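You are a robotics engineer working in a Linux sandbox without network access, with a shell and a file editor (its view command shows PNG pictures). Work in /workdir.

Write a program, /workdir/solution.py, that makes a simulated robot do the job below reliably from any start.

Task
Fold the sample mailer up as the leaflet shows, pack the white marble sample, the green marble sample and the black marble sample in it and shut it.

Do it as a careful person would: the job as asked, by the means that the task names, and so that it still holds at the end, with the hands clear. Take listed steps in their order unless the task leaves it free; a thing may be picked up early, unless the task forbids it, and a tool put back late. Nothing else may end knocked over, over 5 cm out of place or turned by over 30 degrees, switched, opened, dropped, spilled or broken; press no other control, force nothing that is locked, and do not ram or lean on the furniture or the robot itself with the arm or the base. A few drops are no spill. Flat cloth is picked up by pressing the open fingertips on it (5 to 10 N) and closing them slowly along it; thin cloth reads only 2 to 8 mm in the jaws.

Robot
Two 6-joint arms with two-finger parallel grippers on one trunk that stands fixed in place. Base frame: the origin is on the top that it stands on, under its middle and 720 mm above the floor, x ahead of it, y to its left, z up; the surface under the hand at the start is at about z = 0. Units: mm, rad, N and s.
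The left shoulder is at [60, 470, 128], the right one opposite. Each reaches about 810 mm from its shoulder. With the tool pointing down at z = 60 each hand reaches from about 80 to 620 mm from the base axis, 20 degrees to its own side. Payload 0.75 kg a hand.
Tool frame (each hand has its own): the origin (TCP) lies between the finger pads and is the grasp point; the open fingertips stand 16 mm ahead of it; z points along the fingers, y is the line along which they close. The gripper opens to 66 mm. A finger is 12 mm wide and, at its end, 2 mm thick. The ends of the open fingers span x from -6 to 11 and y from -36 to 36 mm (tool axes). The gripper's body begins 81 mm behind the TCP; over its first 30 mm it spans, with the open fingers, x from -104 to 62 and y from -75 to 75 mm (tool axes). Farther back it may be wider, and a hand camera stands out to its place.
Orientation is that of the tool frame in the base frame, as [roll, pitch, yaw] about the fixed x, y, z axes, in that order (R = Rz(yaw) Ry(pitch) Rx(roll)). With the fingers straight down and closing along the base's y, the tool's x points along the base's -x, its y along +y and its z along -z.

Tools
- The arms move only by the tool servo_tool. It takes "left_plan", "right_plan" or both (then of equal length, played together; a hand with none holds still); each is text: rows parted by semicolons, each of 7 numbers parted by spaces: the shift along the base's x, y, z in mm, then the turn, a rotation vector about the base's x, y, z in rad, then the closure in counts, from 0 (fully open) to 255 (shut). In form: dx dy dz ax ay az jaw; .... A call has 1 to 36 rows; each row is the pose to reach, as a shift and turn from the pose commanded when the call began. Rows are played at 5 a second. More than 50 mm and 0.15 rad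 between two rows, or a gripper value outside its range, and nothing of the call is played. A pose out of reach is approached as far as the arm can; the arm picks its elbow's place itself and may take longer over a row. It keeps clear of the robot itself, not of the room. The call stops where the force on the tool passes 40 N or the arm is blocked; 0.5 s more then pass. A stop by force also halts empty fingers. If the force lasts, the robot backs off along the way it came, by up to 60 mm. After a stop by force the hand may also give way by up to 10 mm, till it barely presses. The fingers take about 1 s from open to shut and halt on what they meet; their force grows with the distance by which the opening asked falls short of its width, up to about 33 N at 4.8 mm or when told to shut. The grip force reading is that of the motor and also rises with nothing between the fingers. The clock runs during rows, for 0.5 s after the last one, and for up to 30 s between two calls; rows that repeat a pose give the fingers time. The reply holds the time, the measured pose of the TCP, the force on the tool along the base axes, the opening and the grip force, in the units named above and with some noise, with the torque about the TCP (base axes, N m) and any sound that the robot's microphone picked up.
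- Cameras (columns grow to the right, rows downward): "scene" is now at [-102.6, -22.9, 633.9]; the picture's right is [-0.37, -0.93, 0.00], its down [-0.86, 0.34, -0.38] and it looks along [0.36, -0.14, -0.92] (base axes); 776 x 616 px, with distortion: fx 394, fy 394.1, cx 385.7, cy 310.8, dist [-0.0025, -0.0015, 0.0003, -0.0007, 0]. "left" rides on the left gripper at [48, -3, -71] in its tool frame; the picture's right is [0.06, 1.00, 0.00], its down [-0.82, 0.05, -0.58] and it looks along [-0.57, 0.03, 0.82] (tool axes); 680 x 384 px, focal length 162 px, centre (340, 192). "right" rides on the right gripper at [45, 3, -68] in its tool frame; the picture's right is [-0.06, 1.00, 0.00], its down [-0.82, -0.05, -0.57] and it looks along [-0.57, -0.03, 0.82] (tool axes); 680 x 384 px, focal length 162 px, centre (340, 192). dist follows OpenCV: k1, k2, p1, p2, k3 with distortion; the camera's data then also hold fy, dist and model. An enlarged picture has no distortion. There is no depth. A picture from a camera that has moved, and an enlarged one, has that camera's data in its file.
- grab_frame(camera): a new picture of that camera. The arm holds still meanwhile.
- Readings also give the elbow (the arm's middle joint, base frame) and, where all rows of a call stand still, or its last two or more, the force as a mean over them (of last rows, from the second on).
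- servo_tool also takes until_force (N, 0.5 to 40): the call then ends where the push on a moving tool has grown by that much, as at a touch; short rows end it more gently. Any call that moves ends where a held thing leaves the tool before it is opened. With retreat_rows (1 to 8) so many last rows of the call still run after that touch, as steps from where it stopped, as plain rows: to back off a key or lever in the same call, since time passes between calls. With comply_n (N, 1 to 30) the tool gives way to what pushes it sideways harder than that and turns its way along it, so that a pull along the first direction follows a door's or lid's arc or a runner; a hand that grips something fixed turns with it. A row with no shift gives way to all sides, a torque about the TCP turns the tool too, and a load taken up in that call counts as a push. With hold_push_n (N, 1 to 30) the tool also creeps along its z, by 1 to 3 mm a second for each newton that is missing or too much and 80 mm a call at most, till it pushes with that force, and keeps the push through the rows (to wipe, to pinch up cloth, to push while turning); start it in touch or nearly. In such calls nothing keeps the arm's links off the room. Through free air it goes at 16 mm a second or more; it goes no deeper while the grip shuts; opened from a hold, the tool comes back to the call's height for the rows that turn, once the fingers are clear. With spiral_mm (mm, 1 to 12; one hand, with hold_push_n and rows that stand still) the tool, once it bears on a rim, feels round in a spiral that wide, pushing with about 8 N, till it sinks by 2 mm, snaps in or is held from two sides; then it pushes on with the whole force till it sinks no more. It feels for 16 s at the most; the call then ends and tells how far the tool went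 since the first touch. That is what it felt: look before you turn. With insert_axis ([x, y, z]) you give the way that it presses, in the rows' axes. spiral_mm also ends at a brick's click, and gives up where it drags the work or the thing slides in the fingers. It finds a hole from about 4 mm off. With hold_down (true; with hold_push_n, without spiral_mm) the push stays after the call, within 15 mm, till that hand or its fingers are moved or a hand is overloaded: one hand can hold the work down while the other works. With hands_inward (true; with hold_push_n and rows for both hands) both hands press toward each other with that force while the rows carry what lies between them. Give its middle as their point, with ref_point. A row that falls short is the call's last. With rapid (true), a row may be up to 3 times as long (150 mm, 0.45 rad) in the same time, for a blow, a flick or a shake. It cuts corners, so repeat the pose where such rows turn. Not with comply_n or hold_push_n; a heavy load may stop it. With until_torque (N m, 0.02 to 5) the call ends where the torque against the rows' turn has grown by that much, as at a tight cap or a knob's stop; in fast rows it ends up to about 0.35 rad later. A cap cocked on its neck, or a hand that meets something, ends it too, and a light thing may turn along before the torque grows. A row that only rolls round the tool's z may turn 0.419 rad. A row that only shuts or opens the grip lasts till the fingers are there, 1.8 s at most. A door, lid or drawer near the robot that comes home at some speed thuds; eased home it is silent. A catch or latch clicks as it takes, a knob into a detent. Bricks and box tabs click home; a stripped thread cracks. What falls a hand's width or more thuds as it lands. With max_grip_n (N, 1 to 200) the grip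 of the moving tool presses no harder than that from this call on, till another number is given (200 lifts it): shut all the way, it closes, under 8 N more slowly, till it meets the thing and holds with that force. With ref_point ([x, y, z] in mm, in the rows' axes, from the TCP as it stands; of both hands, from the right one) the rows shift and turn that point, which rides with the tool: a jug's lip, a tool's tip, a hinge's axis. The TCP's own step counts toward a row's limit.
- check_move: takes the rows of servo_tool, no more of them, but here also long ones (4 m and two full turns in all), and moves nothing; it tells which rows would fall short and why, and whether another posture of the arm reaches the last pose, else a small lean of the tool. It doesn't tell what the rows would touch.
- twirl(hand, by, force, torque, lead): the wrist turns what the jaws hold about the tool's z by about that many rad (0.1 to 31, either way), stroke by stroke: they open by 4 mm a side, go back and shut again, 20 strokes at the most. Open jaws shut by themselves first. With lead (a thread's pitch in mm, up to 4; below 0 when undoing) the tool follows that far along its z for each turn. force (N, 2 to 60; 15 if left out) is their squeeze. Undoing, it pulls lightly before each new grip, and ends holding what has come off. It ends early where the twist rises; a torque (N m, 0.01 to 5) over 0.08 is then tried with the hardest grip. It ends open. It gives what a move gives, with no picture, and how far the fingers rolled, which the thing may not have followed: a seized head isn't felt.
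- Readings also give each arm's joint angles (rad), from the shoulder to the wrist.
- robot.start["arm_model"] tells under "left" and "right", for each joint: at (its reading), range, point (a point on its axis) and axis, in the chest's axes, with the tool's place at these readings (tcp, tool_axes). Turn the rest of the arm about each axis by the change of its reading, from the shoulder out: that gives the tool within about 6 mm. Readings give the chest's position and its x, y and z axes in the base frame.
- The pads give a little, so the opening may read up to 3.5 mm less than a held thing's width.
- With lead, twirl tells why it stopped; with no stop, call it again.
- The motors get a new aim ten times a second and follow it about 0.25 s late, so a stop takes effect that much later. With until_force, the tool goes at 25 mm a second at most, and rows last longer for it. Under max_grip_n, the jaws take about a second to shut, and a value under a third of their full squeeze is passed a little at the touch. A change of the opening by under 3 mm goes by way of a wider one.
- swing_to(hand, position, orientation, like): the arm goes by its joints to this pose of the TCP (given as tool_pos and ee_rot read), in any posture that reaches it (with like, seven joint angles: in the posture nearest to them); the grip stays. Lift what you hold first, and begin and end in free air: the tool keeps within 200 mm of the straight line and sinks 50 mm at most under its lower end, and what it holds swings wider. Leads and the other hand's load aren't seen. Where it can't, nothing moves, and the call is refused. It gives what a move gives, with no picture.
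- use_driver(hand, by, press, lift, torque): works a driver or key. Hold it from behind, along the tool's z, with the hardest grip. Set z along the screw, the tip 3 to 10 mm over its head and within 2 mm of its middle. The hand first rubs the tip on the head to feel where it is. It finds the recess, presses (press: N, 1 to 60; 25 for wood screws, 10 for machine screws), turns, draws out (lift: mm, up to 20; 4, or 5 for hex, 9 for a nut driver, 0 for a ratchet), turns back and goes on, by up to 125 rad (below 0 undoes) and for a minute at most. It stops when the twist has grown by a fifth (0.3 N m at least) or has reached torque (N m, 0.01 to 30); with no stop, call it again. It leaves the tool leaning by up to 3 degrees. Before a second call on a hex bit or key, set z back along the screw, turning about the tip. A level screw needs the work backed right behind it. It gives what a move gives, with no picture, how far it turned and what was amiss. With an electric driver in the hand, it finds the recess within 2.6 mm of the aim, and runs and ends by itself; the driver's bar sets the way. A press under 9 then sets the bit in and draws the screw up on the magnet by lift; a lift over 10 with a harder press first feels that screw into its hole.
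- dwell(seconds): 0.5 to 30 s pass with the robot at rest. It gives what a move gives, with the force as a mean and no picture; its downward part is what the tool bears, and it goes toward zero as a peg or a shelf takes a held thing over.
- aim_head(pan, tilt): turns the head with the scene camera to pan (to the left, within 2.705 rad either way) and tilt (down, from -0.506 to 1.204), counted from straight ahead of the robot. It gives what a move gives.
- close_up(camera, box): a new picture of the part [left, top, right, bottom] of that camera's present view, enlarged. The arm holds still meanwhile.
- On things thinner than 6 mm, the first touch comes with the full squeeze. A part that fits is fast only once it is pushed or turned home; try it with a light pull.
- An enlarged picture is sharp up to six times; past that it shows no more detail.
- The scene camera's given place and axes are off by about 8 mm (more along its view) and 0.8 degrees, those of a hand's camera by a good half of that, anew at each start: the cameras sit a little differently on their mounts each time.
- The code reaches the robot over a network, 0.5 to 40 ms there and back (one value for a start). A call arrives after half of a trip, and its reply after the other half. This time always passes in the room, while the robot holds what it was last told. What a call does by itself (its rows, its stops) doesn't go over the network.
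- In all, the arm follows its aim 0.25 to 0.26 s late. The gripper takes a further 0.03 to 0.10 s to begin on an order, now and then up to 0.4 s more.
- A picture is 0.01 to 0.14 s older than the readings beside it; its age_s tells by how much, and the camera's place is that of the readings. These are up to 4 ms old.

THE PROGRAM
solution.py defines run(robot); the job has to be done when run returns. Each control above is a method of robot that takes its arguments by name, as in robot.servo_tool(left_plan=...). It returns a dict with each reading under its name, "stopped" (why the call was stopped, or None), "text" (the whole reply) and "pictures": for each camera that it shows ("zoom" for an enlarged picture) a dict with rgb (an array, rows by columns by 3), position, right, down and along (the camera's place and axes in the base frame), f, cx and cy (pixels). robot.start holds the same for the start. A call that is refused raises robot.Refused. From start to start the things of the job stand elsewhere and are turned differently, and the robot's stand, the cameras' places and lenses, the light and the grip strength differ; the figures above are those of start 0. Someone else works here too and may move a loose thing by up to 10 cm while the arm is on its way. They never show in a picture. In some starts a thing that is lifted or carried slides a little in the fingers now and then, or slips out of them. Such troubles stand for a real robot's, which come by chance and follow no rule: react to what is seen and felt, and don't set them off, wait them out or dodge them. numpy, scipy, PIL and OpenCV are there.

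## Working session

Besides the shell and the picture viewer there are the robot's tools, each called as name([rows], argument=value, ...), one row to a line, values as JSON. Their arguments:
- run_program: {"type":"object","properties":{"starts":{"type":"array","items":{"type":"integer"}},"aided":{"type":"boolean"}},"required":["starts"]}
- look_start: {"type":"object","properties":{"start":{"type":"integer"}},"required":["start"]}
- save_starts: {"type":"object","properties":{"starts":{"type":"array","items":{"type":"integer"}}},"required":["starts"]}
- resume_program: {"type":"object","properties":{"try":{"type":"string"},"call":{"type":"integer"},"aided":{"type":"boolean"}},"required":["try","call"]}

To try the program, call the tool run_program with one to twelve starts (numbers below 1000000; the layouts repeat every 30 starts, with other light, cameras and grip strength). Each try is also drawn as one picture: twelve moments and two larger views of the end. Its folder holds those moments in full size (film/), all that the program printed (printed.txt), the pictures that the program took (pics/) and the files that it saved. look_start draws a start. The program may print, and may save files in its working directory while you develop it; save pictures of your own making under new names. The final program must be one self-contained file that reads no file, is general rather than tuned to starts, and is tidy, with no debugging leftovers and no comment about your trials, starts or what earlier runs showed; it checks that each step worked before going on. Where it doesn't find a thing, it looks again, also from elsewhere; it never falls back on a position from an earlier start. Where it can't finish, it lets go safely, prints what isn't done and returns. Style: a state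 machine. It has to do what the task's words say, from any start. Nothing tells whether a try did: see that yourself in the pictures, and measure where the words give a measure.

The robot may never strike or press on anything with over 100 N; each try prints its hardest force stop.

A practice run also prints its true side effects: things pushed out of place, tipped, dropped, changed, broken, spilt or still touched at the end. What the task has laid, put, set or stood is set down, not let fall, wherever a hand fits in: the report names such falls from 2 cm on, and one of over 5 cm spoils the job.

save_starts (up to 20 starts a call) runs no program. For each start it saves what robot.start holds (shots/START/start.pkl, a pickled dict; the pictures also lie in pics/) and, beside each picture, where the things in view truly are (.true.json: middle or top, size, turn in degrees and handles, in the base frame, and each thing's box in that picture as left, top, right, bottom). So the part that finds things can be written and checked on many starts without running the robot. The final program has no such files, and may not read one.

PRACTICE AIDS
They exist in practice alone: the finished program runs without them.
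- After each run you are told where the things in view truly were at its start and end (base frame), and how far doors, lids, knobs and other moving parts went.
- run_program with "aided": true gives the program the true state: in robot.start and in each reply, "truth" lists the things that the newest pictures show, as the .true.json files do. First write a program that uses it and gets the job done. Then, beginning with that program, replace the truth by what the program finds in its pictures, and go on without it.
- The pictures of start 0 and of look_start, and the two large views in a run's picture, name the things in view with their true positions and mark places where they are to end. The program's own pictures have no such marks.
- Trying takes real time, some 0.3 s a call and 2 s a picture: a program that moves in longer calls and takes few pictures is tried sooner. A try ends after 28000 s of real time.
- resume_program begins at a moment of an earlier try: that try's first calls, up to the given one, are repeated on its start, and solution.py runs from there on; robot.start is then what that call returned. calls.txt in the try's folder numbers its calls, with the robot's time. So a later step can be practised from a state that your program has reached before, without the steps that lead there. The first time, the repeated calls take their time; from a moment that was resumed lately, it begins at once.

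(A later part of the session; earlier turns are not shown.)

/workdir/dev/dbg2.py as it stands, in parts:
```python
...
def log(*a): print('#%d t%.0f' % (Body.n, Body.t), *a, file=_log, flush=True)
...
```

```bash
cd /workdir; cat > dev/L <<'E'
#!/bin/bash
# usage: L run_start [from] [to] [width]
d=$(ls -d /workdir/runs/$1* | tail -1); echo $d; awk -v a=${2:-0} -v b=${3:-9999} '{n=substr($1,2)+0; if(n>=a&&n<=b)print}' $d/log.txt | grep -v "FAILED.*a hand was stopped" | sed 's/  */ /g; s/\.0\([ ,)]\)/\1/g; s/(the readings are.*//; s/the force on the tool passed its limit/force/; s/np.float64//g; s/ \(black\|white\|green\) 0\.[56][0-9] ([^)]*)//g' | cut -c1-${4:-170}
E
sed -i 's/\$1_\*/$1*/' dev/T; dev/L 051_start30 0 130; dev/L 051_start32 0 100; dev/L 051_start35 0 70
```

```text
/workdir/runs/051_start30
#0 t0 STATE survey cpu 0
#5 t4 look (102.3 -299.8 -16.8) bare 127 
#5 t4 true (109 -279 -17) 
#6 t4 samples green 0.94 (174.3 53.4 133.3) white 0.91 (282.3 57.4 5.2) black 0.87 (273.2 -83.4 147)
#6 t4 true (293 80 5) (183 76 133) (283 -63 -33)
#6 t4 STATE clear_table cpu 3
#7 t4 samples green 0.94 (174.2 53.4 133.3) white 0.91 (282.9 57.3 5.1) black 0.89 (274.2 -84 147.8)
#7 t4 true (293 80 5) (183 76 133) (283 -63 -33)
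#11 t17 samples white 0.95 (284.3 73.4 8) black 0.77 (221.3 -32 29.4) black 0.76 (209 126.2 119.6)
#11 t17 true (293 80 5) (183 76 133) (283 -63 -33)
#16 t20 samples white 0.96 (284 73.7 7.9) black 0.77 (243 -6.8 33.6)
#16 t20 true (293 80 5) (183 76 133) (283 -63 -33)
#34 t45 STATE clear_table cpu 6
#35 t45 samples green 0.94 (174.2 53.6 133.5) white 0.92 (-3.6 250 87.7) black 0.88 (272.9 -83.1 147.8)
#35 t45 true (3 277 88) (183 76 133) (283 -63 -33)
#39 t52 samples green 0.94 (188.2 68.1 136.4) green 0.93 (187.9 67.8 135.7) black 0.73 (286 65.1 22) black 0.71 (174.1 -47.2 113.2)
#39 t52 true (3 277 88) (183 76 133) (283 -63 -33)
#42 t54 samples green 0.91 (188.8 69 136.5)
#42 t54 true (3 277 88) (183 76 133) (283 -63 -33)
#62 t81 STATE clear_table cpu 8
#63 t81 samples green 0.94 (54.9 254.5 87.1) white 0.91 (-3.4 250.1 88.1) black 0.87 (273.3 -83.6 146.6)
#63 t81 true (3 277 88) (63 281 87) (283 -63 -33)
#69 t94 samples black 0.94 (272.6 -64.3 150) black 0.76 (173.8 -113.4 34.7) black 0.74 (250.2 17.5 127.1)
#69 t94 true (3 277 88) (63 281 87) (283 -63 -33)
#70 t96 !! pick:1264<park:1313<clear_table:1344 left hand out of reach, approached as far as the arm can: row 7 (row 7: joint 6 at its end (1 is at the shoulder); short b
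#71 t97 !! pick:1264<park:1313<clear_table:1344 left hand out of reach, approached as far as the arm can: row 1 (row 1: joint 6 at its end (1 is at the shoulder); short b
#72 t98 !! pick:1265<park:1313<clear_table:1344 left hand out of reach, approached as far as the arm can: row 1 (row 1: joint 6 at its end (1 is at the shoulder); short b
#73 t98 !! pick:1265<park:1313<clear_table:1344 left hand out of reach, approached as far as the arm can: row 1 (row 1: joint 6 at its end (1 is at the shoulder); short b
#74 t99 !! pick:1265<park:1313<clear_table:1344 left hand out of reach, approached as far as the arm can: row 1 (row 1: joint 6 at its end (1 is at the shoulder); short b
#75 t99 samples black 0.91 (275.8 -59.8 149.6) black 0.78 (169.6 -57.8 136.8)
#75 t99 true (3 277 88) (63 281 87) (283 -63 -33)
#76 t100 !! pick:1267<park:1313<clear_table:1344 left hand out of reach, approached as far as the arm can: row 1 (row 1: joint 6 at its end (1 is at the shoulder); short 
#77 t101 !! pick:1268<park:1313<clear_table:1344 left hand out of reach, approached as far as the arm can: row 1 (row 1: joint 6 at its end (1 is at the shoulder); short 
#79 t108 !! pick:1268<park:1313<clear_table:1344 stopped in row 21 (left hand): force at 60 N 
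#82 t114 STATE clear_table cpu 11
#83 t114 samples green 0.94 (55 254.4 87.1) white 0.91 (-3.5 250.3 87.7) black 0.88 (273.8 -84 146.9)
#83 t114 true (3 277 88) (63 281 87) (283 -63 -33)
#89 t126 samples black 0.93 (272.5 -64.7 149.9) black 0.76 (175 -118.9 35.1) black 0.72 (249.2 16.7 127.4)
#89 t126 true (3 277 88) (63 281 87) (283 -63 -33)
#90 t129 !! pick:1264<park:1313<clear_table:1344 left hand out of reach, approached as far as the arm can: row 7 (row 7: joint 6 at its end (1 is at the shoulder); short 
#91 t129 !! pick:1264<park:1313<clear_table:1344 left hand out of reach, approached as far as the arm can: row 1 (row 1: joint 6 at its end (1 is at the shoulder); short 
#92 t130 !! pick:1265<park:1313<clear_table:1344 left hand out of reach, approached as far as the arm can: row 1 (row 1: joint 6 at its end (1 is at the shoulder); short 
#93 t131 !! pick:1265<park:1313<clear_table:1344 left hand out of reach, approached as far as the arm can: row 1 (row 1: joint 6 at its end (1 is at the shoulder); short 
#94 t132 !! pick:1265<park:1313<clear_table:1344 left hand out of reach, approached as far as the arm can: row 1 (row 1: joint 6 at its end (1 is at the shoulder); short 
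#95 t132 samples black 0.90 (275.8 -59.8 149.4) black 0.74 (168.4 -61.2 137.2)
#95 t132 true (3 277 88) (63 281 87) (283 -63 -33)
#96 t133 !! pick:1267<park:1313<clear_table:1344 left hand out of reach, approached as far as the arm can: row 1 (row 1: joint 6 at its end (1 is at the shoulder); short 
#97 t133 !! pick:1268<park:1313<clear_table:1344 left hand out of reach, approached as far as the arm can: row 1 (row 1: joint 6 at its end (1 is at the shoulder); short 
#99 t140 !! pick:1268<park:1313<clear_table:1344 stopped in row 20 (left hand): force at 47 N 
#102 t146 STATE clear_table cpu 13
#103 t146 samples green 0.94 (54.9 254.4 87.1) white 0.91 (-3.5 250 87.6) black 0.88 (273.4 -83.4 147.9)
#103 t146 true (3 277 88) (63 281 87) (283 -63 -33)
#107 t157 samples black 0.93 (272.4 -64.9 149.9) black 0.75 (175 -118.7 35.8) black 0.72 (249.8 15.7 128.5)
#107 t157 true (3 277 88) (63 281 87) (283 -63 -33)
#108 t160 !! pick:1264<park:1313<clear_table:1344 left hand out of reach, approached as far as the arm can: row 7 (row 7: joint 6 at its end (1 is at the shoulder); short
#109 t160 !! pick:1264<park:1313<clear_table:1344 left hand out of reach, approached as far as the arm can: row 1 (row 1: joint 6 at its end (1 is at the shoulder); short
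#110 t161 !! pick:1265<park:1313<clear_table:1344 left hand out of reach, approached as far as the arm can: row 1 (row 1: joint 6 at its end (1 is at the shoulder); short
#111 t162 !! pick:1265<park:1313<clear_table:1344 left hand out of reach, approached as far as the arm can: row 1 (row 1: joint 6 at its end (1 is at the shoulder); short
#112 t162 !! pick:1265<park:1313<clear_table:1344 left hand out of reach, approached as far as the arm can: row 1 (row 1: joint 6 at its end (1 is at the shoulder); short
#113 t162 samples black 0.89 (275.9 -59.8 149.8) black 0.75 (167.4 -61 136.5)
#113 t162 true (3 277 88) (63 281 87) (283 -63 -33)
#114 t164 !! pick:1267<park:1313<clear_table:1344 left hand out of reach, approached as far as the arm can: row 1 (row 1: joint 6 at its end (1 is at the shoulder); short
#115 t164 !! pick:1268<park:1313<clear_table:1344 left hand out of reach, approached as far as the arm can: row 1 (row 1: joint 6 at its end (1 is at the shoulder); short
#117 t172 !! pick:1268<park:1313<clear_table:1344 stopped in row 21 (left hand): force at 43 N 
#120 t178 STATE clear_table cpu 16
#121 t178 samples green 0.94 (54.8 254.2 87.1) white 0.91 (-3.5 250.1 87.7) black 0.88 (273.6 -83.9 146.9)
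#121 t178 true (3 277 88) (63 281 87) (283 -63 -33)
#127 t190 samples black 0.94 (272.7 -64.7 150) black 0.75 (175.6 -118.9 35.2) black 0.73 (252.9 14.3 127.5)
#127 t190 true (3 277 88) (63 281 87) (283 -63 -33)
#128 t192 !! pick:1264<park:1313<clear_table:1344 left hand out of reach, approached as far as the arm can: row 7 (row 7: joint 6 at its end (1 is at the shoulder); short
#129 t193 !! pick:1264<park:1313<clear_table:1344 left hand out of reach, approached as far as the arm can: row 1 (row 1: joint 6 at its end (1 is at the shoulder); short
#130 t194 !! pick:1265<park:1313<clear_table:1344 left hand out of reach, approached as far as the arm can: row 1 (row 1: joint 6 at its end (1 is at the shoulder); short
/workdir/runs/051_start32
#0 t0 STATE survey cpu 0
#5 t5 look (62.5 -250.1 -5.9) bare 167 
#5 t5 true (72 -255 -6) 
#6 t5 samples green 0.94 (222.7 59.3 136.7) black 0.88 (115.9 29.6 40.2) white 0.87 (459 8.6 56.4) black 0.77 (65.1 385.8 0.7)
#6 t5 true (472 5 -123) (234 56 136) (126 25 -139)
#6 t5 STATE clear_table cpu 3
#7 t5 samples green 0.95 (222.2 59.6 137.3) black 0.88 (115.8 30.1 39.4) white 0.87 (459 8.9 55.7) black 0.76 (65.8 385.3 1)
#7 t5 true (472 5 -123) (234 56 136) (126 25 -139)
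#12 t15 samples black 0.92 (115.6 16.9 44.5) green 0.85 (223.3 50.2 139.2) black 0.76 (317.9 92.7 33.3) black 0.71 (206.8 -30.7 62.7)
#12 t15 true (472 5 -123) (234 56 136) (126 25 -139)
#17 t18 samples green 0.86 (225 52.6 139.1) black 0.78 (117.9 18 43)
#17 t18 true (472 5 -123) (234 56 136) (126 25 -139)
#35 t43 STATE clear_table cpu 6
#36 t43 samples green 0.93 (4.7 269.2 86.9) black 0.89 (115.9 29.8 40.6) white 0.88 (459.2 8.9 55.8) black 0.77 (65.8 385.4 0.6)
#36 t43 true (472 5 -123) (14 268 86) (126 25 -139)
#41 t51 samples black 0.95 (113.5 16.9 43) black 0.74 (206.9 -2.5 146) black 0.73 (96.6 123.6 116.2)
#41 t51 true (472 5 -123) (14 268 86) (126 25 -139)
#47 t61 samples black 0.92 (117.5 23.9 43.4) black 0.89 (117.1 23.8 44.5)
#47 t61 true (472 5 -123) (14 268 86) (126 25 -139)
#47 t61 FAILED look_closely:1257<pick:1266<park:1313<clear_table:1344 a sample is not where it was seen
#50 t69 STATE clear_table cpu 8
#51 t69 samples green 0.93 (4.6 269 86.9) black 0.88 (115.6 29.8 40.5) white 0.87 (458.7 8.7 55.6) black 0.78 (63.7 385.4 0.5)
#51 t69 true (472 5 -123) (14 268 86) (126 25 -139)
#56 t76 samples black 0.95 (113.6 17.5 43.5) black 0.73 (95.3 124.7 116) black 0.71 (203.7 -0.1 145.9)
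#56 t76 true (472 5 -123) (14 268 86) (126 25 -139)
#62 t87 samples black 0.92 (117 23.7 43)
#62 t87 true (472 5 -123) (14 268 86) (126 25 -139)
#62 t87 FAILED look_closely:1257<pick:1266<park:1313<clear_table:1344 a sample is not where it was seen
#65 t95 STATE clear_table cpu 11
#66 t95 samples green 0.92 (4.7 269.2 86.8) black 0.89 (115.9 29.6 41.1) white 0.87 (458.5 9 55.9) black 0.75 (65.9 385.7 0.4)
#66 t95 true (472 5 -123) (14 268 86) (126 25 -139)
#71 t102 samples black 0.95 (113.7 17.3 43.2) black 0.73 (93.7 125.9 116.4) black 0.71 (204.2 0.9 145.8)
#71 t102 true (472 5 -123) (14 268 86) (126 25 -139)
#75 t111 samples black 0.90 (117.3 23.9 42.8)
#75 t111 true (472 5 -123) (14 268 86) (126 25 -139)
#75 t111 FAILED look_closely:1257<pick:1266<park:1313<clear_table:1344 a sample is not where it was seen
#78 t119 STATE clear_table cpu 13
#79 t119 samples green 0.93 (4.6 269.1 87) black 0.88 (115.8 30.1 39.4) white 0.87 (458.8 9.1 56.6) black 0.78 (63.7 385.4 0.5)
#79 t119 true (472 5 -123) (14 268 86) (126 25 -139)
#84 t126 samples black 0.95 (113.5 17.2 43.2) black 0.72 (204.6 -2.8 144.2) black 0.71 (106.1 126.6 66.6)
#84 t126 true (472 5 -123) (14 268 86) (126 25 -139)
#90 t137 samples black 0.92 (117.3 23.4 42.8) black 0.90 (116.8 23.4 45.2)
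#90 t137 true (472 5 -123) (14 268 86) (126 25 -139)
#90 t137 FAILED look_closely:1257<pick:1266<park:1313<clear_table:1344 a sample is not where it was seen
#93 t145 STATE clear_table cpu 16
#94 t145 samples green 0.93 (4.6 269.1 87) black 0.88 (115.9 30.3 39.3) white 0.87 (458.4 8.8 56.8) black 0.78 (63.6 385.3 0.7)
#94 t145 true (472 5 -123) (14 268 86) (126 25 -139)
#97 t150 samples black 0.95 (114 17.2 43.3) black 0.71 (103.8 124.7 67) black 0.70 (202.1 -3.2 144.1)
#97 t150 true (472 5 -123) (14 268 86) (126 25 -139)
/workdir/runs/051_start35
#0 t0 STATE survey cpu 0
#5 t4 look (179.5 -334.2 -12.5) bare 48 
#5 t4 true (175 -325 -12) 
#6 t4 samples green 0.96 (270.1 -80.9 107.7) black 0.93 (296.8 91.5 26.8) white 0.90 (106.3 44.2 69) black 0.79 (77.3 385.3 0.4)
#6 t4 true (102 48 -111) (265 -75 -72) (292 95 -152)
#6 t4 STATE clear_table cpu 3
#7 t4 samples green 0.96 (270.3 -80.9 108) black 0.93 (296.8 91.5 26.8) white 0.89 (106.5 44.1 69.6) black 0.80 (77.4 385.2 0.2)
#7 t4 true (102 48 -111) (265 -75 -72) (292 95 -152)
#11 t16 samples black 0.90 (290.4 91 32.1) black 0.77 (291.6 -11.7 55.5)
#11 t16 true (102 48 -111) (265 -75 -72) (292 95 -152)
#16 t20 samples black 0.88 (292.3 93.6 32.9)
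#16 t20 true (102 48 -111) (265 -75 -72) (292 95 -152)
#36 t47 STATE clear_table cpu 6
#37 t47 samples green 0.96 (270.1 -81 107.8) black 0.93 (9.3 262.1 82.3) white 0.90 (106.4 44 69.5) black 0.80 (77.4 385.1 0.3)
#37 t47 true (102 48 -111) (265 -75 -72) (8 263 -97)
#42 t54 samples white 0.95 (90.4 42.8 74.7) black 0.74 (190.7 70.1 48.9)
#42 t54 true (102 48 -111) (265 -75 -72) (8 263 -97)
#44 t62 !! pick:1264<park:1313<clear_table:1344 left hand out of reach, approached as far as the arm can: row 4 (row 4: the arm would meet the robot's body; short by 1 mm
#46 t63 samples white 0.92 (100.3 52.2 74.6)
#46 t63 true (102 48 -111) (265 -75 -72) (8 263 -97)
#46 t63 FAILED look_closely:1257<pick:1266<park:1313<clear_table:1344 a sample is not where it was seen
#49 t70 STATE clear_table cpu 8
#50 t70 samples green 0.96 (270.2 -80.9 107.8) black 0.93 (9.2 262 82.1) white 0.90 (106.5 44 69.6) black 0.79 (77.3 385.3 0.4)
#50 t70 true (102 48 -111) (265 -75 -72) (8 263 -97)
#54 t77 samples white 0.95 (90.3 42.9 75) black 0.75 (191.1 71.5 48.9)
#54 t77 true (102 48 -111) (265 -75 -72) (8 263 -97)
#60 t87 samples white 0.91 (100.1 51.5 74.9)
#60 t87 true (102 48 -111) (265 -75 -72) (8 263 -97)
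#60 t87 FAILED look_closely:1257<pick:1266<park:1313<clear_table:1344 a sample is not where it was seen
#63 t94 STATE clear_table cpu 11
#64 t94 samples green 0.96 (270.1 -81.1 107.7) black 0.93 (9.4 262 82.1) white 0.90 (106.5 44 69.6) black 0.80 (77.4 385.1 0.3)
#64 t94 true (102 48 -111) (265 -75 -72) (8 263 -97)
#67 t100 samples white 0.95 (90.8 42.3 74.4) black 0.72 (189.4 70.4 48.8) black 0.70 (34.4 115 146.6)
#67 t100 true (102 48 -111) (265 -75 -72) (8 263 -97)
```

```bash
cd /workdir; ls -l --time-style=full-iso runs/051_*/log.txt runs/051_*/mark_0.pkl runs/050*/log.txt runs/050*/mark_0.pkl | awk '{print $7,$9}'; dev/T 051_start32 36 50; dev/T 051_start35 37 49; dev/T 051_start30 63 82; grep -h "#44 \|#70 " runs/051_start35/log.txt runs/051_start30/log.txt | cut -c1-400
```

```text
03:54:51.108217945 runs/050_start29/log.txt
03:34:47.147533645 runs/050_start29/mark_0.pkl
04:02:46.704116163 runs/051_start30/log.txt
03:57:20.506089172 runs/051_start30/mark_0.pkl
04:01:49.724113760 runs/051_start32/log.txt
03:57:19.128314987 runs/051_start32/mark_0.pkl
04:01:33.643750480 runs/051_start35/log.txt
03:57:24.623697407 runs/051_start35/mark_0.pkl
04:12:54.000141778 runs/051_start47/log.txt
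03:57:19.789677710 runs/051_start47/mark_0.pkl
#36 t43 clear_table:1341 close_up
#37 t48 pick:1262<park:1313<clear_table:1344 | l [31.9 291.9 62.6] e[-1.1 1.3 -1.8] F[-1 2 -0] g57.9
#38 t49 pick:1262<park:1313<clear_table:1344 | l [31.9 291.9 62.6] e[1.1 0.4 -1.9] F[-1 2 -1] g57.9
#39 t50 pick:1262<park:1313<clear_table:1344 | l [31.9 291.9 62.6] e[-1.9 -2.1 1.8] F[0 1 -1] g57.9
#40 t51 pick:1262<park:1313<clear_table:1344 | l [31.9 291.9 62.6] e[1.9 -1.6 3.3] F[0 -3 -1] g57.9
#41 t51 look_closely:1253<pick:1263<park:1313<clear_table:1344 grab_frame
#42 t57 pick:1264<park:1313<clear_table:1344 | l [22.3 271.4 34.1] e[2.8 -0.5 -0.2] F[-1 1 1] g57.9
#43 t59 pick:1264<park:1313<clear_table:1344 | l [20.6 267.7 29] e[2.2 -2.2 2.2] F[1 -4 -1] g57.9
#44 t59 pick:1265<park:1313<clear_table:1344 | l [20.6 267.7 29] e[2.1 -2.1 2.3] F[1 -5 -1] g57.9
#45 t60 pick:1265<park:1313<clear_table:1344 | l [20.6 267.7 29] e[1.4 -0.7 1.1] F[1 -4 -1] g57.9
#46 t61 pick:1265<park:1313<clear_table:1344 | l [20.6 267.7 29] e[-1.4 0.2 -0.2] F[2 -4 0] g57.9
#47 t61 look_closely:1253<pick:1266<park:1313<clear_table:1344 grab_frame
#48 t62 let_go:1199 | l [19.2 268 28.8] e[0.3 1.2 0.4] F[0 1 -2] g65.7
#49 t63 let_go:1199 | l [14.3 262.5 88.4] e[1.2 -0.1 2.2] F[0 1 -2] g65.7
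#50 t69 let_go:1199 | l [99.6 663.9 200] e[0.7 -1.5 2.1] F[2 -1 1] g65.7
#37 t47 clear_table:1341 close_up
#38 t52 pick:1262<park:1313<clear_table:1344 | l [-151.6 364.4 62.6] e[-0.6 3.6 -2.2] F[0 1 1] g57.7
#39 t53 pick:1262<park:1313<clear_table:1344 | l [-151.6 364.4 62.6] e[-0.5 -1.6 0.5] F[-1 3 -1] g57.7
#40 t54 pick:1262<park:1313<clear_table:1344 | l [-151.6 364.4 62.6] e[1.7 -2.3 1.2] F[1 -4 -0] g57.7
#41 t54 pick:1262<park:1313<clear_table:1344 | l [-151.6 364.4 62.6] e[-0.2 -1.5 1.3] F[1 -3 -0] g57.7
#42 t54 look_closely:1253<pick:1263<park:1313<clear_table:1344 grab_frame
#43 t61 pick:1264<park:1313<clear_table:1344 | l [-166.6 347.3 33.2] e[1.5 -3.1 0.6] F[-1 4 -1] g57.7
#44 t62 pick:1264<park:1313<clear_table:1344 | l [-168.7 344.8 29] e[2.5 -3.4 1.8] F[-0 1 0] g57.7
#45 t63 pick:1265<park:1313<clear_table:1344 | l [-168.7 344.8 29] e[-0.1 -0.3 -0.6] F[1 -4 -2] g57.7
#46 t63 look_closely:1253<pick:1266<park:1313<clear_table:1344 grab_frame
#47 t64 let_go:1199 | l [-168.8 344.5 28.4] e[-0.7 0.1 0.7] F[2 -3 -1] g66.0
#48 t65 let_go:1199 | l [-169.1 337.2 88] e[-2.2 -0.2 -1.1] F[-0 0 -2] g66.0
#49 t70 let_go:1199 | l [-109.4 727.7 200] e[-2 -1 0.5] F[1 -0 1] g66.0
#63 t81 clear_table:1341 close_up
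#64 t89 pick:1262<park:1313<clear_table:1344 | l [39 374.1 102.5] e[1.5 -0.2 0.7] F[-1 2 -1] g57.6
#65 t92 pick:1262<park:1313<clear_table:1344 | l [78.5 263.2 59.5] e[-0.6 -0.2 -1.2] F[-1 1 1] g57.6
#66 t92 pick:1262<park:1313<clear_table:1344 | l [78.5 263.2 59.5] e[-0.7 0.1 -1.3] F[-2 4 -0] g57.6
#67 t93 pick:1262<park:1313<clear_table:1344 | l [78.5 263.2 59.5] e[-0.7 -3.2 3.1] F[-0 0 -2] g57.6
#68 t94 pick:1262<park:1313<clear_table:1344 | l [78.5 263.2 59.5] e[-2 1.4 -1.3] F[0 -1 1] g57.6
#69 t94 look_closely:1253<pick:1263<park:1313<clear_table:1344 grab_frame
#70 t96 pick:1264<park:1313<clear_table:1344 | l [95.9 272.1 33.6] e[-14.9 -6 21] F[2 -3 0] g57.6
#71 t97 pick:1264<park:1313<clear_table:1344 | l [99 273.7 29] e[-18 -7.6 25.8] F[1 -2 -1] g57.6
#72 t98 pick:1265<park:1313<clear_table:1344 | l [99 273.7 29] e[-18 -7.6 25.9] F[2 -2 -1] g57.6
#73 t98 pick:1265<park:1313<clear_table:1344 | l [99 273.7 29] e[-17.1 -7 25.2] F[3 -4 -1] g57.6
#74 t99 pick:1265<park:1313<clear_table:1344 | l [99 273.7 29] e[-16.9 -6.8 25.3] F[3 -3 -0] g57.6
#75 t99 look_closely:1253<pick:1266<park:1313<clear_table:1344 grab_frame
#76 t100 pick:1267<park:1313<clear_table:1344 | l [99 273.7 7] e[-16.3 -6.1 46.8] F[4 -4 -0] g57.6
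#77 t101 pick:1268<park:1313<clear_table:1344 | l [99 273.7 52.8] e[-16.4 -6 1] F[2 -4 -0] g57.6
#78 t104 pick:1268<park:1313<clear_table:1344 | l [99 273.7 52.8] e[-105.7 225.1 17.4] F[-0 1 1] g57.6
#79 t108 pick:1268<park:1313<clear_table:1344 | l [-95.5 555.1 1.4] e[0 0 0] F[-1 1 1] g57.3
#80 t109 let_go:1199 | l [-95.5 555.1 1.4] e[0.2 0.5 0.1] F[-0 4 3] g65.5
#81 t110 let_go:1199 | l [-85.8 546.8 60] e[-1 1.2 -1.8] F[0 -1 -2] g65.9
#82 t114 let_go:1199 | l [-79.6 706.9 200] e[-2.8 2 -1.3] F[1 -1 1] g65.9
#44 t62 !! pick:1264<park:1313<clear_table:1344 left hand out of reach, approached as far as the arm can: row 4 (row 4: the arm would meet the robot's body; short by 1.0 mm and 0.105 rad)
#70 t96 !! pick:1264<park:1313<clear_table:1344 left hand out of reach, approached as far as the arm can: row 7 (row 7: joint 6 at its end (1 is at the shoulder); short by 2.0 mm and 0.07 rad)
```

```bash
cd /workdir; dev/L 051_start47 0 9999 200 | grep -v "samples\|true (.*) (" 
```

```text
/workdir/runs/051_start47
#0 t0 STATE survey cpu 0
#5 t4 look (64 -293 17.1) bare 48 
#5 t4 true (61 -285 17) 
#6 t4 STATE clear_table cpu 3
#34 t46 STATE clear_table cpu 5
#61 t85 STATE clear_table cpu 8
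#93 t126 STATE clear_table cpu 10
#94 t126 STATE fetch_blank cpu 12
#95 t126 look (64.4 -293.3 17.3) bare 48 
#95 t126 true (61 -285 17) 
#109 t148 STATE fetch_blank cpu 12
#110 t148 look (61.6 -170.1 17.6) bare 42 
#110 t148 true (58 -162 18) 
#128 t173 STATE fetch_blank cpu 13
#129 t173 look (200.5 -9.3 37.2) bare 41 
#129 t173 true (194 -5 37) 
#129 t173 STATE calibrate_arms cpu 14
#130 t173 look (200.3 -9.2 37.3) bare 44 
#130 t173 true (194 -5 37) 
#143 t195 cal left 6 miss 0.48 [-33.5 -5.1 -4. 100.1 17.1 11. ] [ 1.1 -6.2 -1. ]
#145 t200 cal left 7 miss 0.48 [-34.3 -6.8 -2.5 100.3 15.4 10. ] [ 0.7 -6.3 -1.2]
#147 t205 cal left 8 miss 0.46 [-33.5 -6.1 -3.4 100.1 15.1 11.1] [ 0.9 -5.9 -1.2]
#149 t209 cal left 9 miss 0.42 [-32.8 -6.8 -2.6 100.2 14.8 11.8] [ 1.2 -5.9 -1.5]
#162 t232 cal right 6 miss 0.44 [ -1.9 5.2 1.3 -6.6 -17.7 56.3] [-5.5 -9.6 -0.1]
#164 t237 cal right 7 miss 0.45 [ -2.6 -0.4 7.2 -8.1 -18.4 56.4] [-5.9 -8.1 0.2]
#166 t243 cal right 8 miss 0.51 [ -2.9 -1.8 8.8 -8.5 -18. 56.5] [-6. -7.4 -0.2]
#168 t246 cal right 9 miss 0.57 [ -2. 5. 2.5 -7.6 -18.8 56.8] [-6.2 -9.3 0.1]
#169 t250 STATE front_wall cpu 16
#170 t250 look (191.9 -15.4 37.3) bare 75 f=1
#170 t250 true (194 -5 37) 
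#196 t306 STATE front_wall cpu 18
#197 t306 look (192.7 -15.1 37.4) bare 0 f=77
#197 t306 true (194 -4 37) rfe=-8
#197 t306 STATE back_wall cpu 18
#198 t306 look (192.8 -14.8 37.3) bare 0 b=-1 t=2
#198 t306 true (194 -4 37) rfe=-8
#244 t394 STATE back_wall cpu 20
#245 t394 look (192.3 -13.3 38) bare 33 b=83 t=-0
#245 t394 true (194 -4 38) lbe=-7 rfe=-8
#245 t394 STATE turn_mailer cpu 21
#246 t394 look (192.1 -13.6 37.9) bare 0 b=83 lfe=-3 lbe=-7 rfe=-4 rbe=-6
#246 t394 true (194 -4 38) lbe=-7 rfe=-8
#258 t412 STATE turn_mailer cpu 22
#259 t412 look (201.8 -4.5 7.9) bare 9 b=78 lfe=-7 lbe=-3 rfe=-6 rbe=-7
#259 t412 true (203 4 8) lbe=-7 lfe=-8 rbe=-7 rfe=-8
#267 t421 !! slide:1241<turn_mailer:1448 stopped in row 1 (left hand): force at 42 N 
#273 t430 STATE turn_mailer cpu 23
#274 t430 look (201.2 -11.6 8.1) bare 12 b=77 lfe=-3 lbe=-11 rfe=-6 rbe=-5
#274 t430 true (203 -2 8) 
#283 t442 STATE turn_mailer cpu 24
#284 t442 look (204.5 -0.4 2.3) bare 3 b=76 lfe=-4 lbe=-9 rfe=-5 rbe=-7
#284 t442 true (206 9 2) lbe=-7 lfe=-8 rbe=-7 rfe=-8
#285 t447 STATE ears cpu 25
#286 t447 look (204.6 -0.6 2.3) bare 5 b=76 lfe=-4 lbe=-8 rfe=-6 rbe=-7
#286 t447 true (206 9 2) lbe=-7
#319 t523 STATE ears cpu 26
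#320 t523 look (205.7 0.8 2.2) bare 8 b=60 lfe=79 lbe=71 rfe=-6 rbe=-6
#320 t523 true (207 10 2) lbe=70
#352 t598 STATE ears cpu 27
#353 t598 look (205.5 1.5 2.1) bare 2 b=75 lfe=78 lbe=71 rfe=72 rbe=75
#353 t598 true (207 11 2) 
#353 t598 STATE side_walls cpu 28
#354 t598 look (206.2 1.8 1.9) bare 23 b=75 lo=-3 lt=3 li=-1 ro=-1 rt=-3 ri=4
#354 t598 true (207 11 2) 
#371 t639 STATE side_walls cpu 29
#372 t639 look (209.4 3.5 2) bare 17 b=74 lo=-0 lt=1 li=-3 ro=39 rt=-1 ri=5
#372 t639 true (210 13 2) lbe=70 lwt=1 riw=1
#379 t654 look (205.8 4.8 2.3) bare 14 b=87 ro=35
#379 t654 true (206 14 2) bw=85 fw=84 l=3 lbe=70 lfe=78 low=1 lwt=1 rbe=79 tf=1
#412 t718 STATE side_walls cpu 31
#413 t718 look (205 4.3 2.8) bare 16 b=84 lo=-3 lt=1 li=-1 ro=46 rt=60 ri=48
#413 t718 true (205 13 3) lbe=70 lwt=1
#421 t733 look (204 5.9 2.9) bare 12 b=88 ro=43
#421 t733 true (204 15 3) bw=87 fw=82 l=2 lbe=70 lfe=77 rbe=84 riw=67
#429 t754 !! roll_side:1560<side_walls:1497 stopped in row 2 (right hand): force at 45 N 
#436 t770 STATE side_walls cpu 33
#437 t770 look (203.6 -0.1 3.6) bare 17 b=83 lo=-4 lt=-1 li=3 ro=46 rt=59 ri=49
#437 t770 true (204 9 3) lwt=1
#444 t784 look (202.2 -0.1 3.6) bare 20 b=89 ro=44
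#444 t784 true (203 9 3) bw=88 fw=84 l=2 lbe=70 lfe=77 rbe=84 riw=67
#450 t802 !! roll_side:1553<side_walls:1497 stopped in row 20 (right hand): force at 40 N 
#457 t818 STATE side_walls cpu 35
#458 t818 look (202 2.1 3.8) bare 30 b=83 lo=-5 lt=2 li=4 ro=47 rt=60 ri=48
#458 t818 true (202 11 4) lbe=70
#464 t832 look (202.2 3.1 3.6) bare 22 b=89 ro=44
#464 t832 true (202 12 4) bw=88 fw=84 l=2 lbe=70 lfe=77 rbe=84 riw=67 tf=-1
#470 t850 !! roll_side:1553<side_walls:1497 stopped in row 23 (right hand): force at 40 N 
#477 t866 STATE side_walls cpu 36
#478 t866 look (201.6 7.3 4) bare 16 b=84 lo=-7 lt=7 li=3 ro=47 rt=69 ri=43
#478 t866 true (201 16 4) lbe=69
#486 t881 look (201.1 7.6 3.9) bare 16 b=89 ro=44
#486 t881 true (201 17 4) bw=88 fw=84 l=2 lbe=69 lfe=77 rbe=84 riw=67
#491 t899 !! roll_side:1553<side_walls:1497 stopped in row 23 (right hand): force at 40 N 
#498 t916 STATE side_walls cpu 38
#499 t916 look (200.4 9.6 3.9) bare 23 b=84 lo=-7 lt=7 li=2 ro=47 rt=66 ri=39
#499 t916 true (201 18 4) lbe=69
#507 t930 look (200.3 9.9 3.8) bare 12 b=88 ro=44
#507 t930 true (200 19 4) bw=87 fw=84 l=2 lbe=69 lfe=77 rbe=84 riw=67
#513 t949 !! roll_side:1560<side_walls:1497 stopped in row 2 (right hand): force at 47 N 
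#520 t965 STATE side_walls cpu 40
#521 t965 look (199.8 12.2 3.6) bare 20 b=83 lo=-8 lt=12 li=0 ro=48 rt=72 ri=35
#521 t965 true (200 21 4) lbe=69
#527 t979 look (199.1 13.9 3.6) bare 17 b=89 ro=44
#527 t979 true (199 22 3) bw=87 fw=84 l=2 lbe=69 lfe=77 rbe=84 riw=67
#532 t997 !! roll_side:1553<side_walls:1497 stopped in row 24 (right hand): force at 40 N 
#539 t1013 END cpu 42
#539 t1013 true (198 25 4) lbe=69
#539 t1013 [('(111 259 -84)', 8, 0, ((-70), (239))), ('(52 260 -83)', 8, 0, ((-129), (245))), ('(-7 263 96)', 8, 0, ((-188), (252)))]
```

```bash
cd /workdir; dev/T 051_start47 372 412 150 | sed 's/<side_walls:[0-9]*//'; echo; dev/T 050 421 443 150| sed 's/<side_walls:[0-9]*//'; dev/T 051_start47 259 267
```

```text
#372 t639 look:1210 close_up
#373 t644 grip_tuck_flap:1523 | l [109.8 158 183.5] e[1.4 1.4 0.6] F[-2 2 -1] g59.8
#374 t645 grip_tuck_flap:1523 | l [109.8 158 183.5] e[1.2 1.5 0.6] F[-2 3 -3] g59.8
#375 t646 grip_tuck_flap:1523 | l [109.8 158 183.5] e[1 -0.5 0.3] F[-1 2 -1] g59.8
#376 t648 grip_tuck_flap:1524 | l [109.8 48 183.5] e[0.9 1.8 1.1] F[-3 3 -2] g59.8
#377 t651 grip_tuck_flap:1525 | l [109.8 48 183.5] e[2.1 -0.2 1.5] F[-1 2 -1] g1.6
#378 t654 grip_tuck_flap:1527 | l [59.9 48 191.1] e[0.6 1.7 2.3] F[2 -3 8] g1.6
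#379 t654 look:1210 close_up
#380 t661 roll_side:1550 | r [-7.8 -254.2 86] e[-0.3 0.3 -1.2] F[1 0 1] g0.1
#381 t662 roll_side:1550 | r [-15 -235 70] e[0.2 -1 -2.3] F[0 -0 1] g0.1
#382 t663 roll_side:1550 | r [-15 -235 70] e[-0.9 -2.4 -2.5] F[0 -0 -3] g0.1
#383 t664 roll_side:1550 | r [-15 -235 70] e[0.2 -1.3 -0.8] F[0 -1 -2] g0.1
#384 t665 roll_side:1550 | r [-15 -235 70] e[0.6 -0.5 -0.2] F[-2 -3 -1] g0.1
#385 t668 roll_side:1551 | r [-15 -121.9 95.1] e[0.9 -3.3 -3] F[-1 -3 -0] g66.0
#386 t674 roll_side:1553 | r [-15 -79.8 20.8] e[0.1 0.7 -0.7] F[-0 -1 2] g28.7
#387 t676 roll_side:1560 | r [-15 -85 20] e[0 -0.2 -1.2] F[1 5 -1] g8.4
#388 t677 roll_side:1561 | r [-15 -85 20] e[-0.2 -0.2 -0.5] F[0 1 -3] g16.8
#389 t678 roll_side:1562 | r [-15 -85 20] e[-0.5 -0.2 -0.5] F[-2 -2 1] g8.5
#390 t680 roll_side:1563 | r [-15 -85 16] e[-0.5 -0 -2.5] F[1 5 13] g8.9
#391 t682 roll_side:1564 | r [-15 -85 18] e[-0.9 -1.2 -1.5] F[-0 2 -2] g20.1
#392 t683 roll_side:1560 | r [-15 -85 20] e[-0 -0.6 -0.9] F[-0 2 -1] g8.4
#393 t684 roll_side:1561 | r [-15 -85 20] e[-0.4 0.5 -0.1] F[-0 1 -2] g16.4
#394 t686 roll_side:1562 | r [-15 -85 20] e[-0.8 -0.1 -0.2] F[-2 -2 2] g8.9
#395 t687 roll_side:1563 | r [-15 -85 16] e[-0.3 -0.3 -3.4] F[0 5 12] g8.8
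#396 t689 roll_side:1564 | r [-15 -85 18] e[-1 -0.4 -0.5] F[-0 1 -2] g19.5
#397 t691 roll_side:1560 | r [-15 -85 20] e[-0.5 -0.4 -0.6] F[-0 1 1] g8.5
#398 t692 roll_side:1561 | r [-15 -85 20] e[-0.1 0.4 0.4] F[1 3 -1] g16.3
#399 t694 roll_side:1562 | r [-15 -85 20] e[0.4 -0.8 -0.2] F[-1 -2 2] g8.8
#400 t695 roll_side:1563 | r [-15 -85 16] e[0.6 -0.8 -0.8] F[1 2 16] g9.0
#401 t697 roll_side:1564 | r [-15 -85 18] e[-2.2 -2.7 -8.7] F[-1 1 -2] g20.6
#402 t698 roll_side:1560 | r [-15 -85 20] e[-1.1 -1 -1.2] F[1 2 -0] g8.2
#403 t699 roll_side:1561 | r [-15 -85 20] e[-0.9 -0 0.2] F[-0 0 -2] g16.2
#404 t701 roll_side:1562 | r [-15 -85 20] e[-0.9 -0.4 -0.1] F[-3 -4 5] g8.3
#405 t702 roll_side:1563 | r [-15 -85 16] e[-0.9 -0.3 2.6] F[-1 0 22] g8.4
#406 t704 roll_side:1564 | r [-15 -85 18] e[-0.3 -0.5 -0.6] F[-0 2 -1] g19.9
#407 t705 roll_side:1568 | r [-15 -85 18] e[0.4 -0.8 0.3] F[-0 1 -3] g32.1
#408 t706 roll_side:1569 | r [-15 -85 80] e[0.9 -1.9 -1.1] F[0 0 -1] g31.9
#409 t709 side_walls:1498 | l [63.8 46.2 191.1] e[0.3 0.2 -0.6] F[-1 2 0] g50.3
#410 t710 side_walls:1499 | l [63.8 156.2 191.1] e[0.2 -0.6 1.9] F[2 -2 2] g50.3
#411 t716 side_walls:1500 | l [42.5 370.1 199.1] e[0.1 0.6 0.9] F[1 -1 1] g50.3 | r [49.8 -393.2 219] e[-1.2 0.4 -2.9] F[-1 0 -2] g31.9
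#412 t718 side_walls:1500 | l [40.1 393.9 200] e[0.4 0.3 1.2] F[2 -1 1] g50.3 | r [57 -427.4 230] e[-0.9 -1.6 -1.3] F[-0 -0 -3] g31.9

#421 t765 look:1210 close_up
#422 t772 roll_side:1545 | r [-9.1 -254 86] e[-0.1 0.2 -0.7] F[0 -0 -0] g0.0
#423 t773 roll_side:1545 | r [-15 -235 70] e[-0.9 0.2 -1] F[-0 -0 1] g0.0
#424 t774 roll_side:1545 | r [-15 -235 70] e[-1 0.3 -1.9] F[-1 -1 -0] g0.0
#425 t775 roll_side:1545 | r [-15 -235 70] e[0.1 -0.2 0.5] F[-0 1 -2] g0.0
#426 t778 roll_side:1546 | r [-15 -121.9 95.1] e[-0.3 -0.6 -1.1] F[-1 -2 -1] g66.1
#427 t784 roll_side:1548 | r [-15 -79.8 20.8] e[-0.9 -1 -1.7] F[-1 -4 1] g28.5
#428 t787 roll_side:1555 | r [-15 -85 20] e[-1.1 -0.1 -1.1] F[1 3 0] g8.6
#429 t788 roll_side:1556 | r [-15 -85 20] e[-0.2 0.4 1] F[-0 0 -3] g16.2
#430 t789 roll_side:1557 | r [-15 -85 20] e[0.2 0.2 1] F[-0 -3 1] g9.3
#431 t791 roll_side:1558 | r [-15 -85 16] e[-0.1 -0.5 -6.8] F[2 6 7] g9.0
#432 t792 roll_side:1559 | r [-15 -85 18] e[-0.3 -0.2 -0.1] F[1 0 -2] g20.1
#433 t794 roll_side:1555 | r [-15 -85 20] e[0.5 -0.6 0.2] F[-0 0 0] g8.6
#434 t795 roll_side:1556 | r [-15 -85 20] e[-0.1 0.4 -0.9] F[-1 -2 1] g15.8
#435 t796 roll_side:1557 | r [-15 -85 20] e[0.2 -0.1 -1] F[-2 -2 -1] g8.9
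#436 t798 roll_side:1558 | r [-15 -85 16] e[-0.4 -0.7 -7.1] F[1 6 7] g9.2
#437 t800 roll_side:1559 | r [-15 -85 18] e[-0 -0.3 1.1] F[0 0 -2] g19.7
#438 t800 roll_side:1563 | r [-15 -85 18] e[-0.2 -0.2 0] F[-1 -2 0] g31.8
#439 t802 roll_side:1564 | r [-15 -85 80] e[0.5 -1.5 -1.4] F[-1 0 0] g31.8
#440 t805 side_walls:1493 | l [60.1 46.8 191.1] e[-0.8 -0.1 0.7] F[-2 1 -1] g50.0
#441 t806 side_walls:1494 | l [60.1 156.8 191.1] e[-1 0.9 -0.4] F[2 -2 -0] g50.0
#442 t813 side_walls:1495 | l [33 372.4 199.1] e[-1.7 1.7 0.1] F[0 -2 1] g50.0 | r [37.7 -391.1 219] e[-1.1 0.9 -0.2] F[-0 -0 -2] g31.8
#443 t814 side_walls:1495 | l [30 396.3 200] e[-1.5 1.3 -0.1] F[2 -1 0] g50.0 | r [43.6 -425.1 230] e[-1.4 0.6 -1.3] F[0 -0 -2] g31.8
#259 t412 look:1210<turn_mailer:1444 close_up
#260 t416 slide:1240<turn_mailer:1448 | l [-15 182 18] e[-1.9 -1.2 -0.7] F[-0 -0 1] g0.1 | r [-15 -182 18] e[0.5 0.9 0.3] F[1 1 2] g0.0
#261 t416 slide:1240<turn_mailer:1448 | l [-15 182 18] e[-2.3 -1.1 -1.5] F[0 -2 -1] g0.1
#262 t417 slide:1240<turn_mailer:1448 | l [-15 182 18] e[-0.7 0.1 -1.2] F[0 -1 -0] g0.1
#263 t418 slide:1240<turn_mailer:1448 | l [-15 182 18] e[0.1 -0.3 -0.4] F[0 -2 -0] g0.1
#264 t419 slide:1241<turn_mailer:1448 | l [-15 182 16.6] e[-0.9 7.1 -8.8] F[1 -0 2] g0.1 | r [-15 -182 16.8] e[-3.9 -5.1 -7.9] F[1 -0 0] g0.0
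#265 t419 slide:1241<turn_mailer:1448 | l [-15 182 6.8] e[-1.8 5.1 -3.4] F[-1 7 21] g0.1 | r [-15 -182 7.9] e[-1.5 -2.1 -5.4] F[0 0 1] g0.0
#266 t420 slide:1241<turn_mailer:1448 | l [-15 182 2.4] e[-1.7 5 0.9] F[-3 13 35] g0.1 | r [-15 -182 1.6] e[-1.5 -1.8 0.1] F[-1 -6 22] g0.0
#267 t421 slide:1241<turn_mailer:1448 | l [-16.6 187 3.5] e[0 0 0] F[-1 2 6] g0.1 | r [-16.5 -183.7 1.7] e[0 0 0] F[-2 -3 6] g0.0
```

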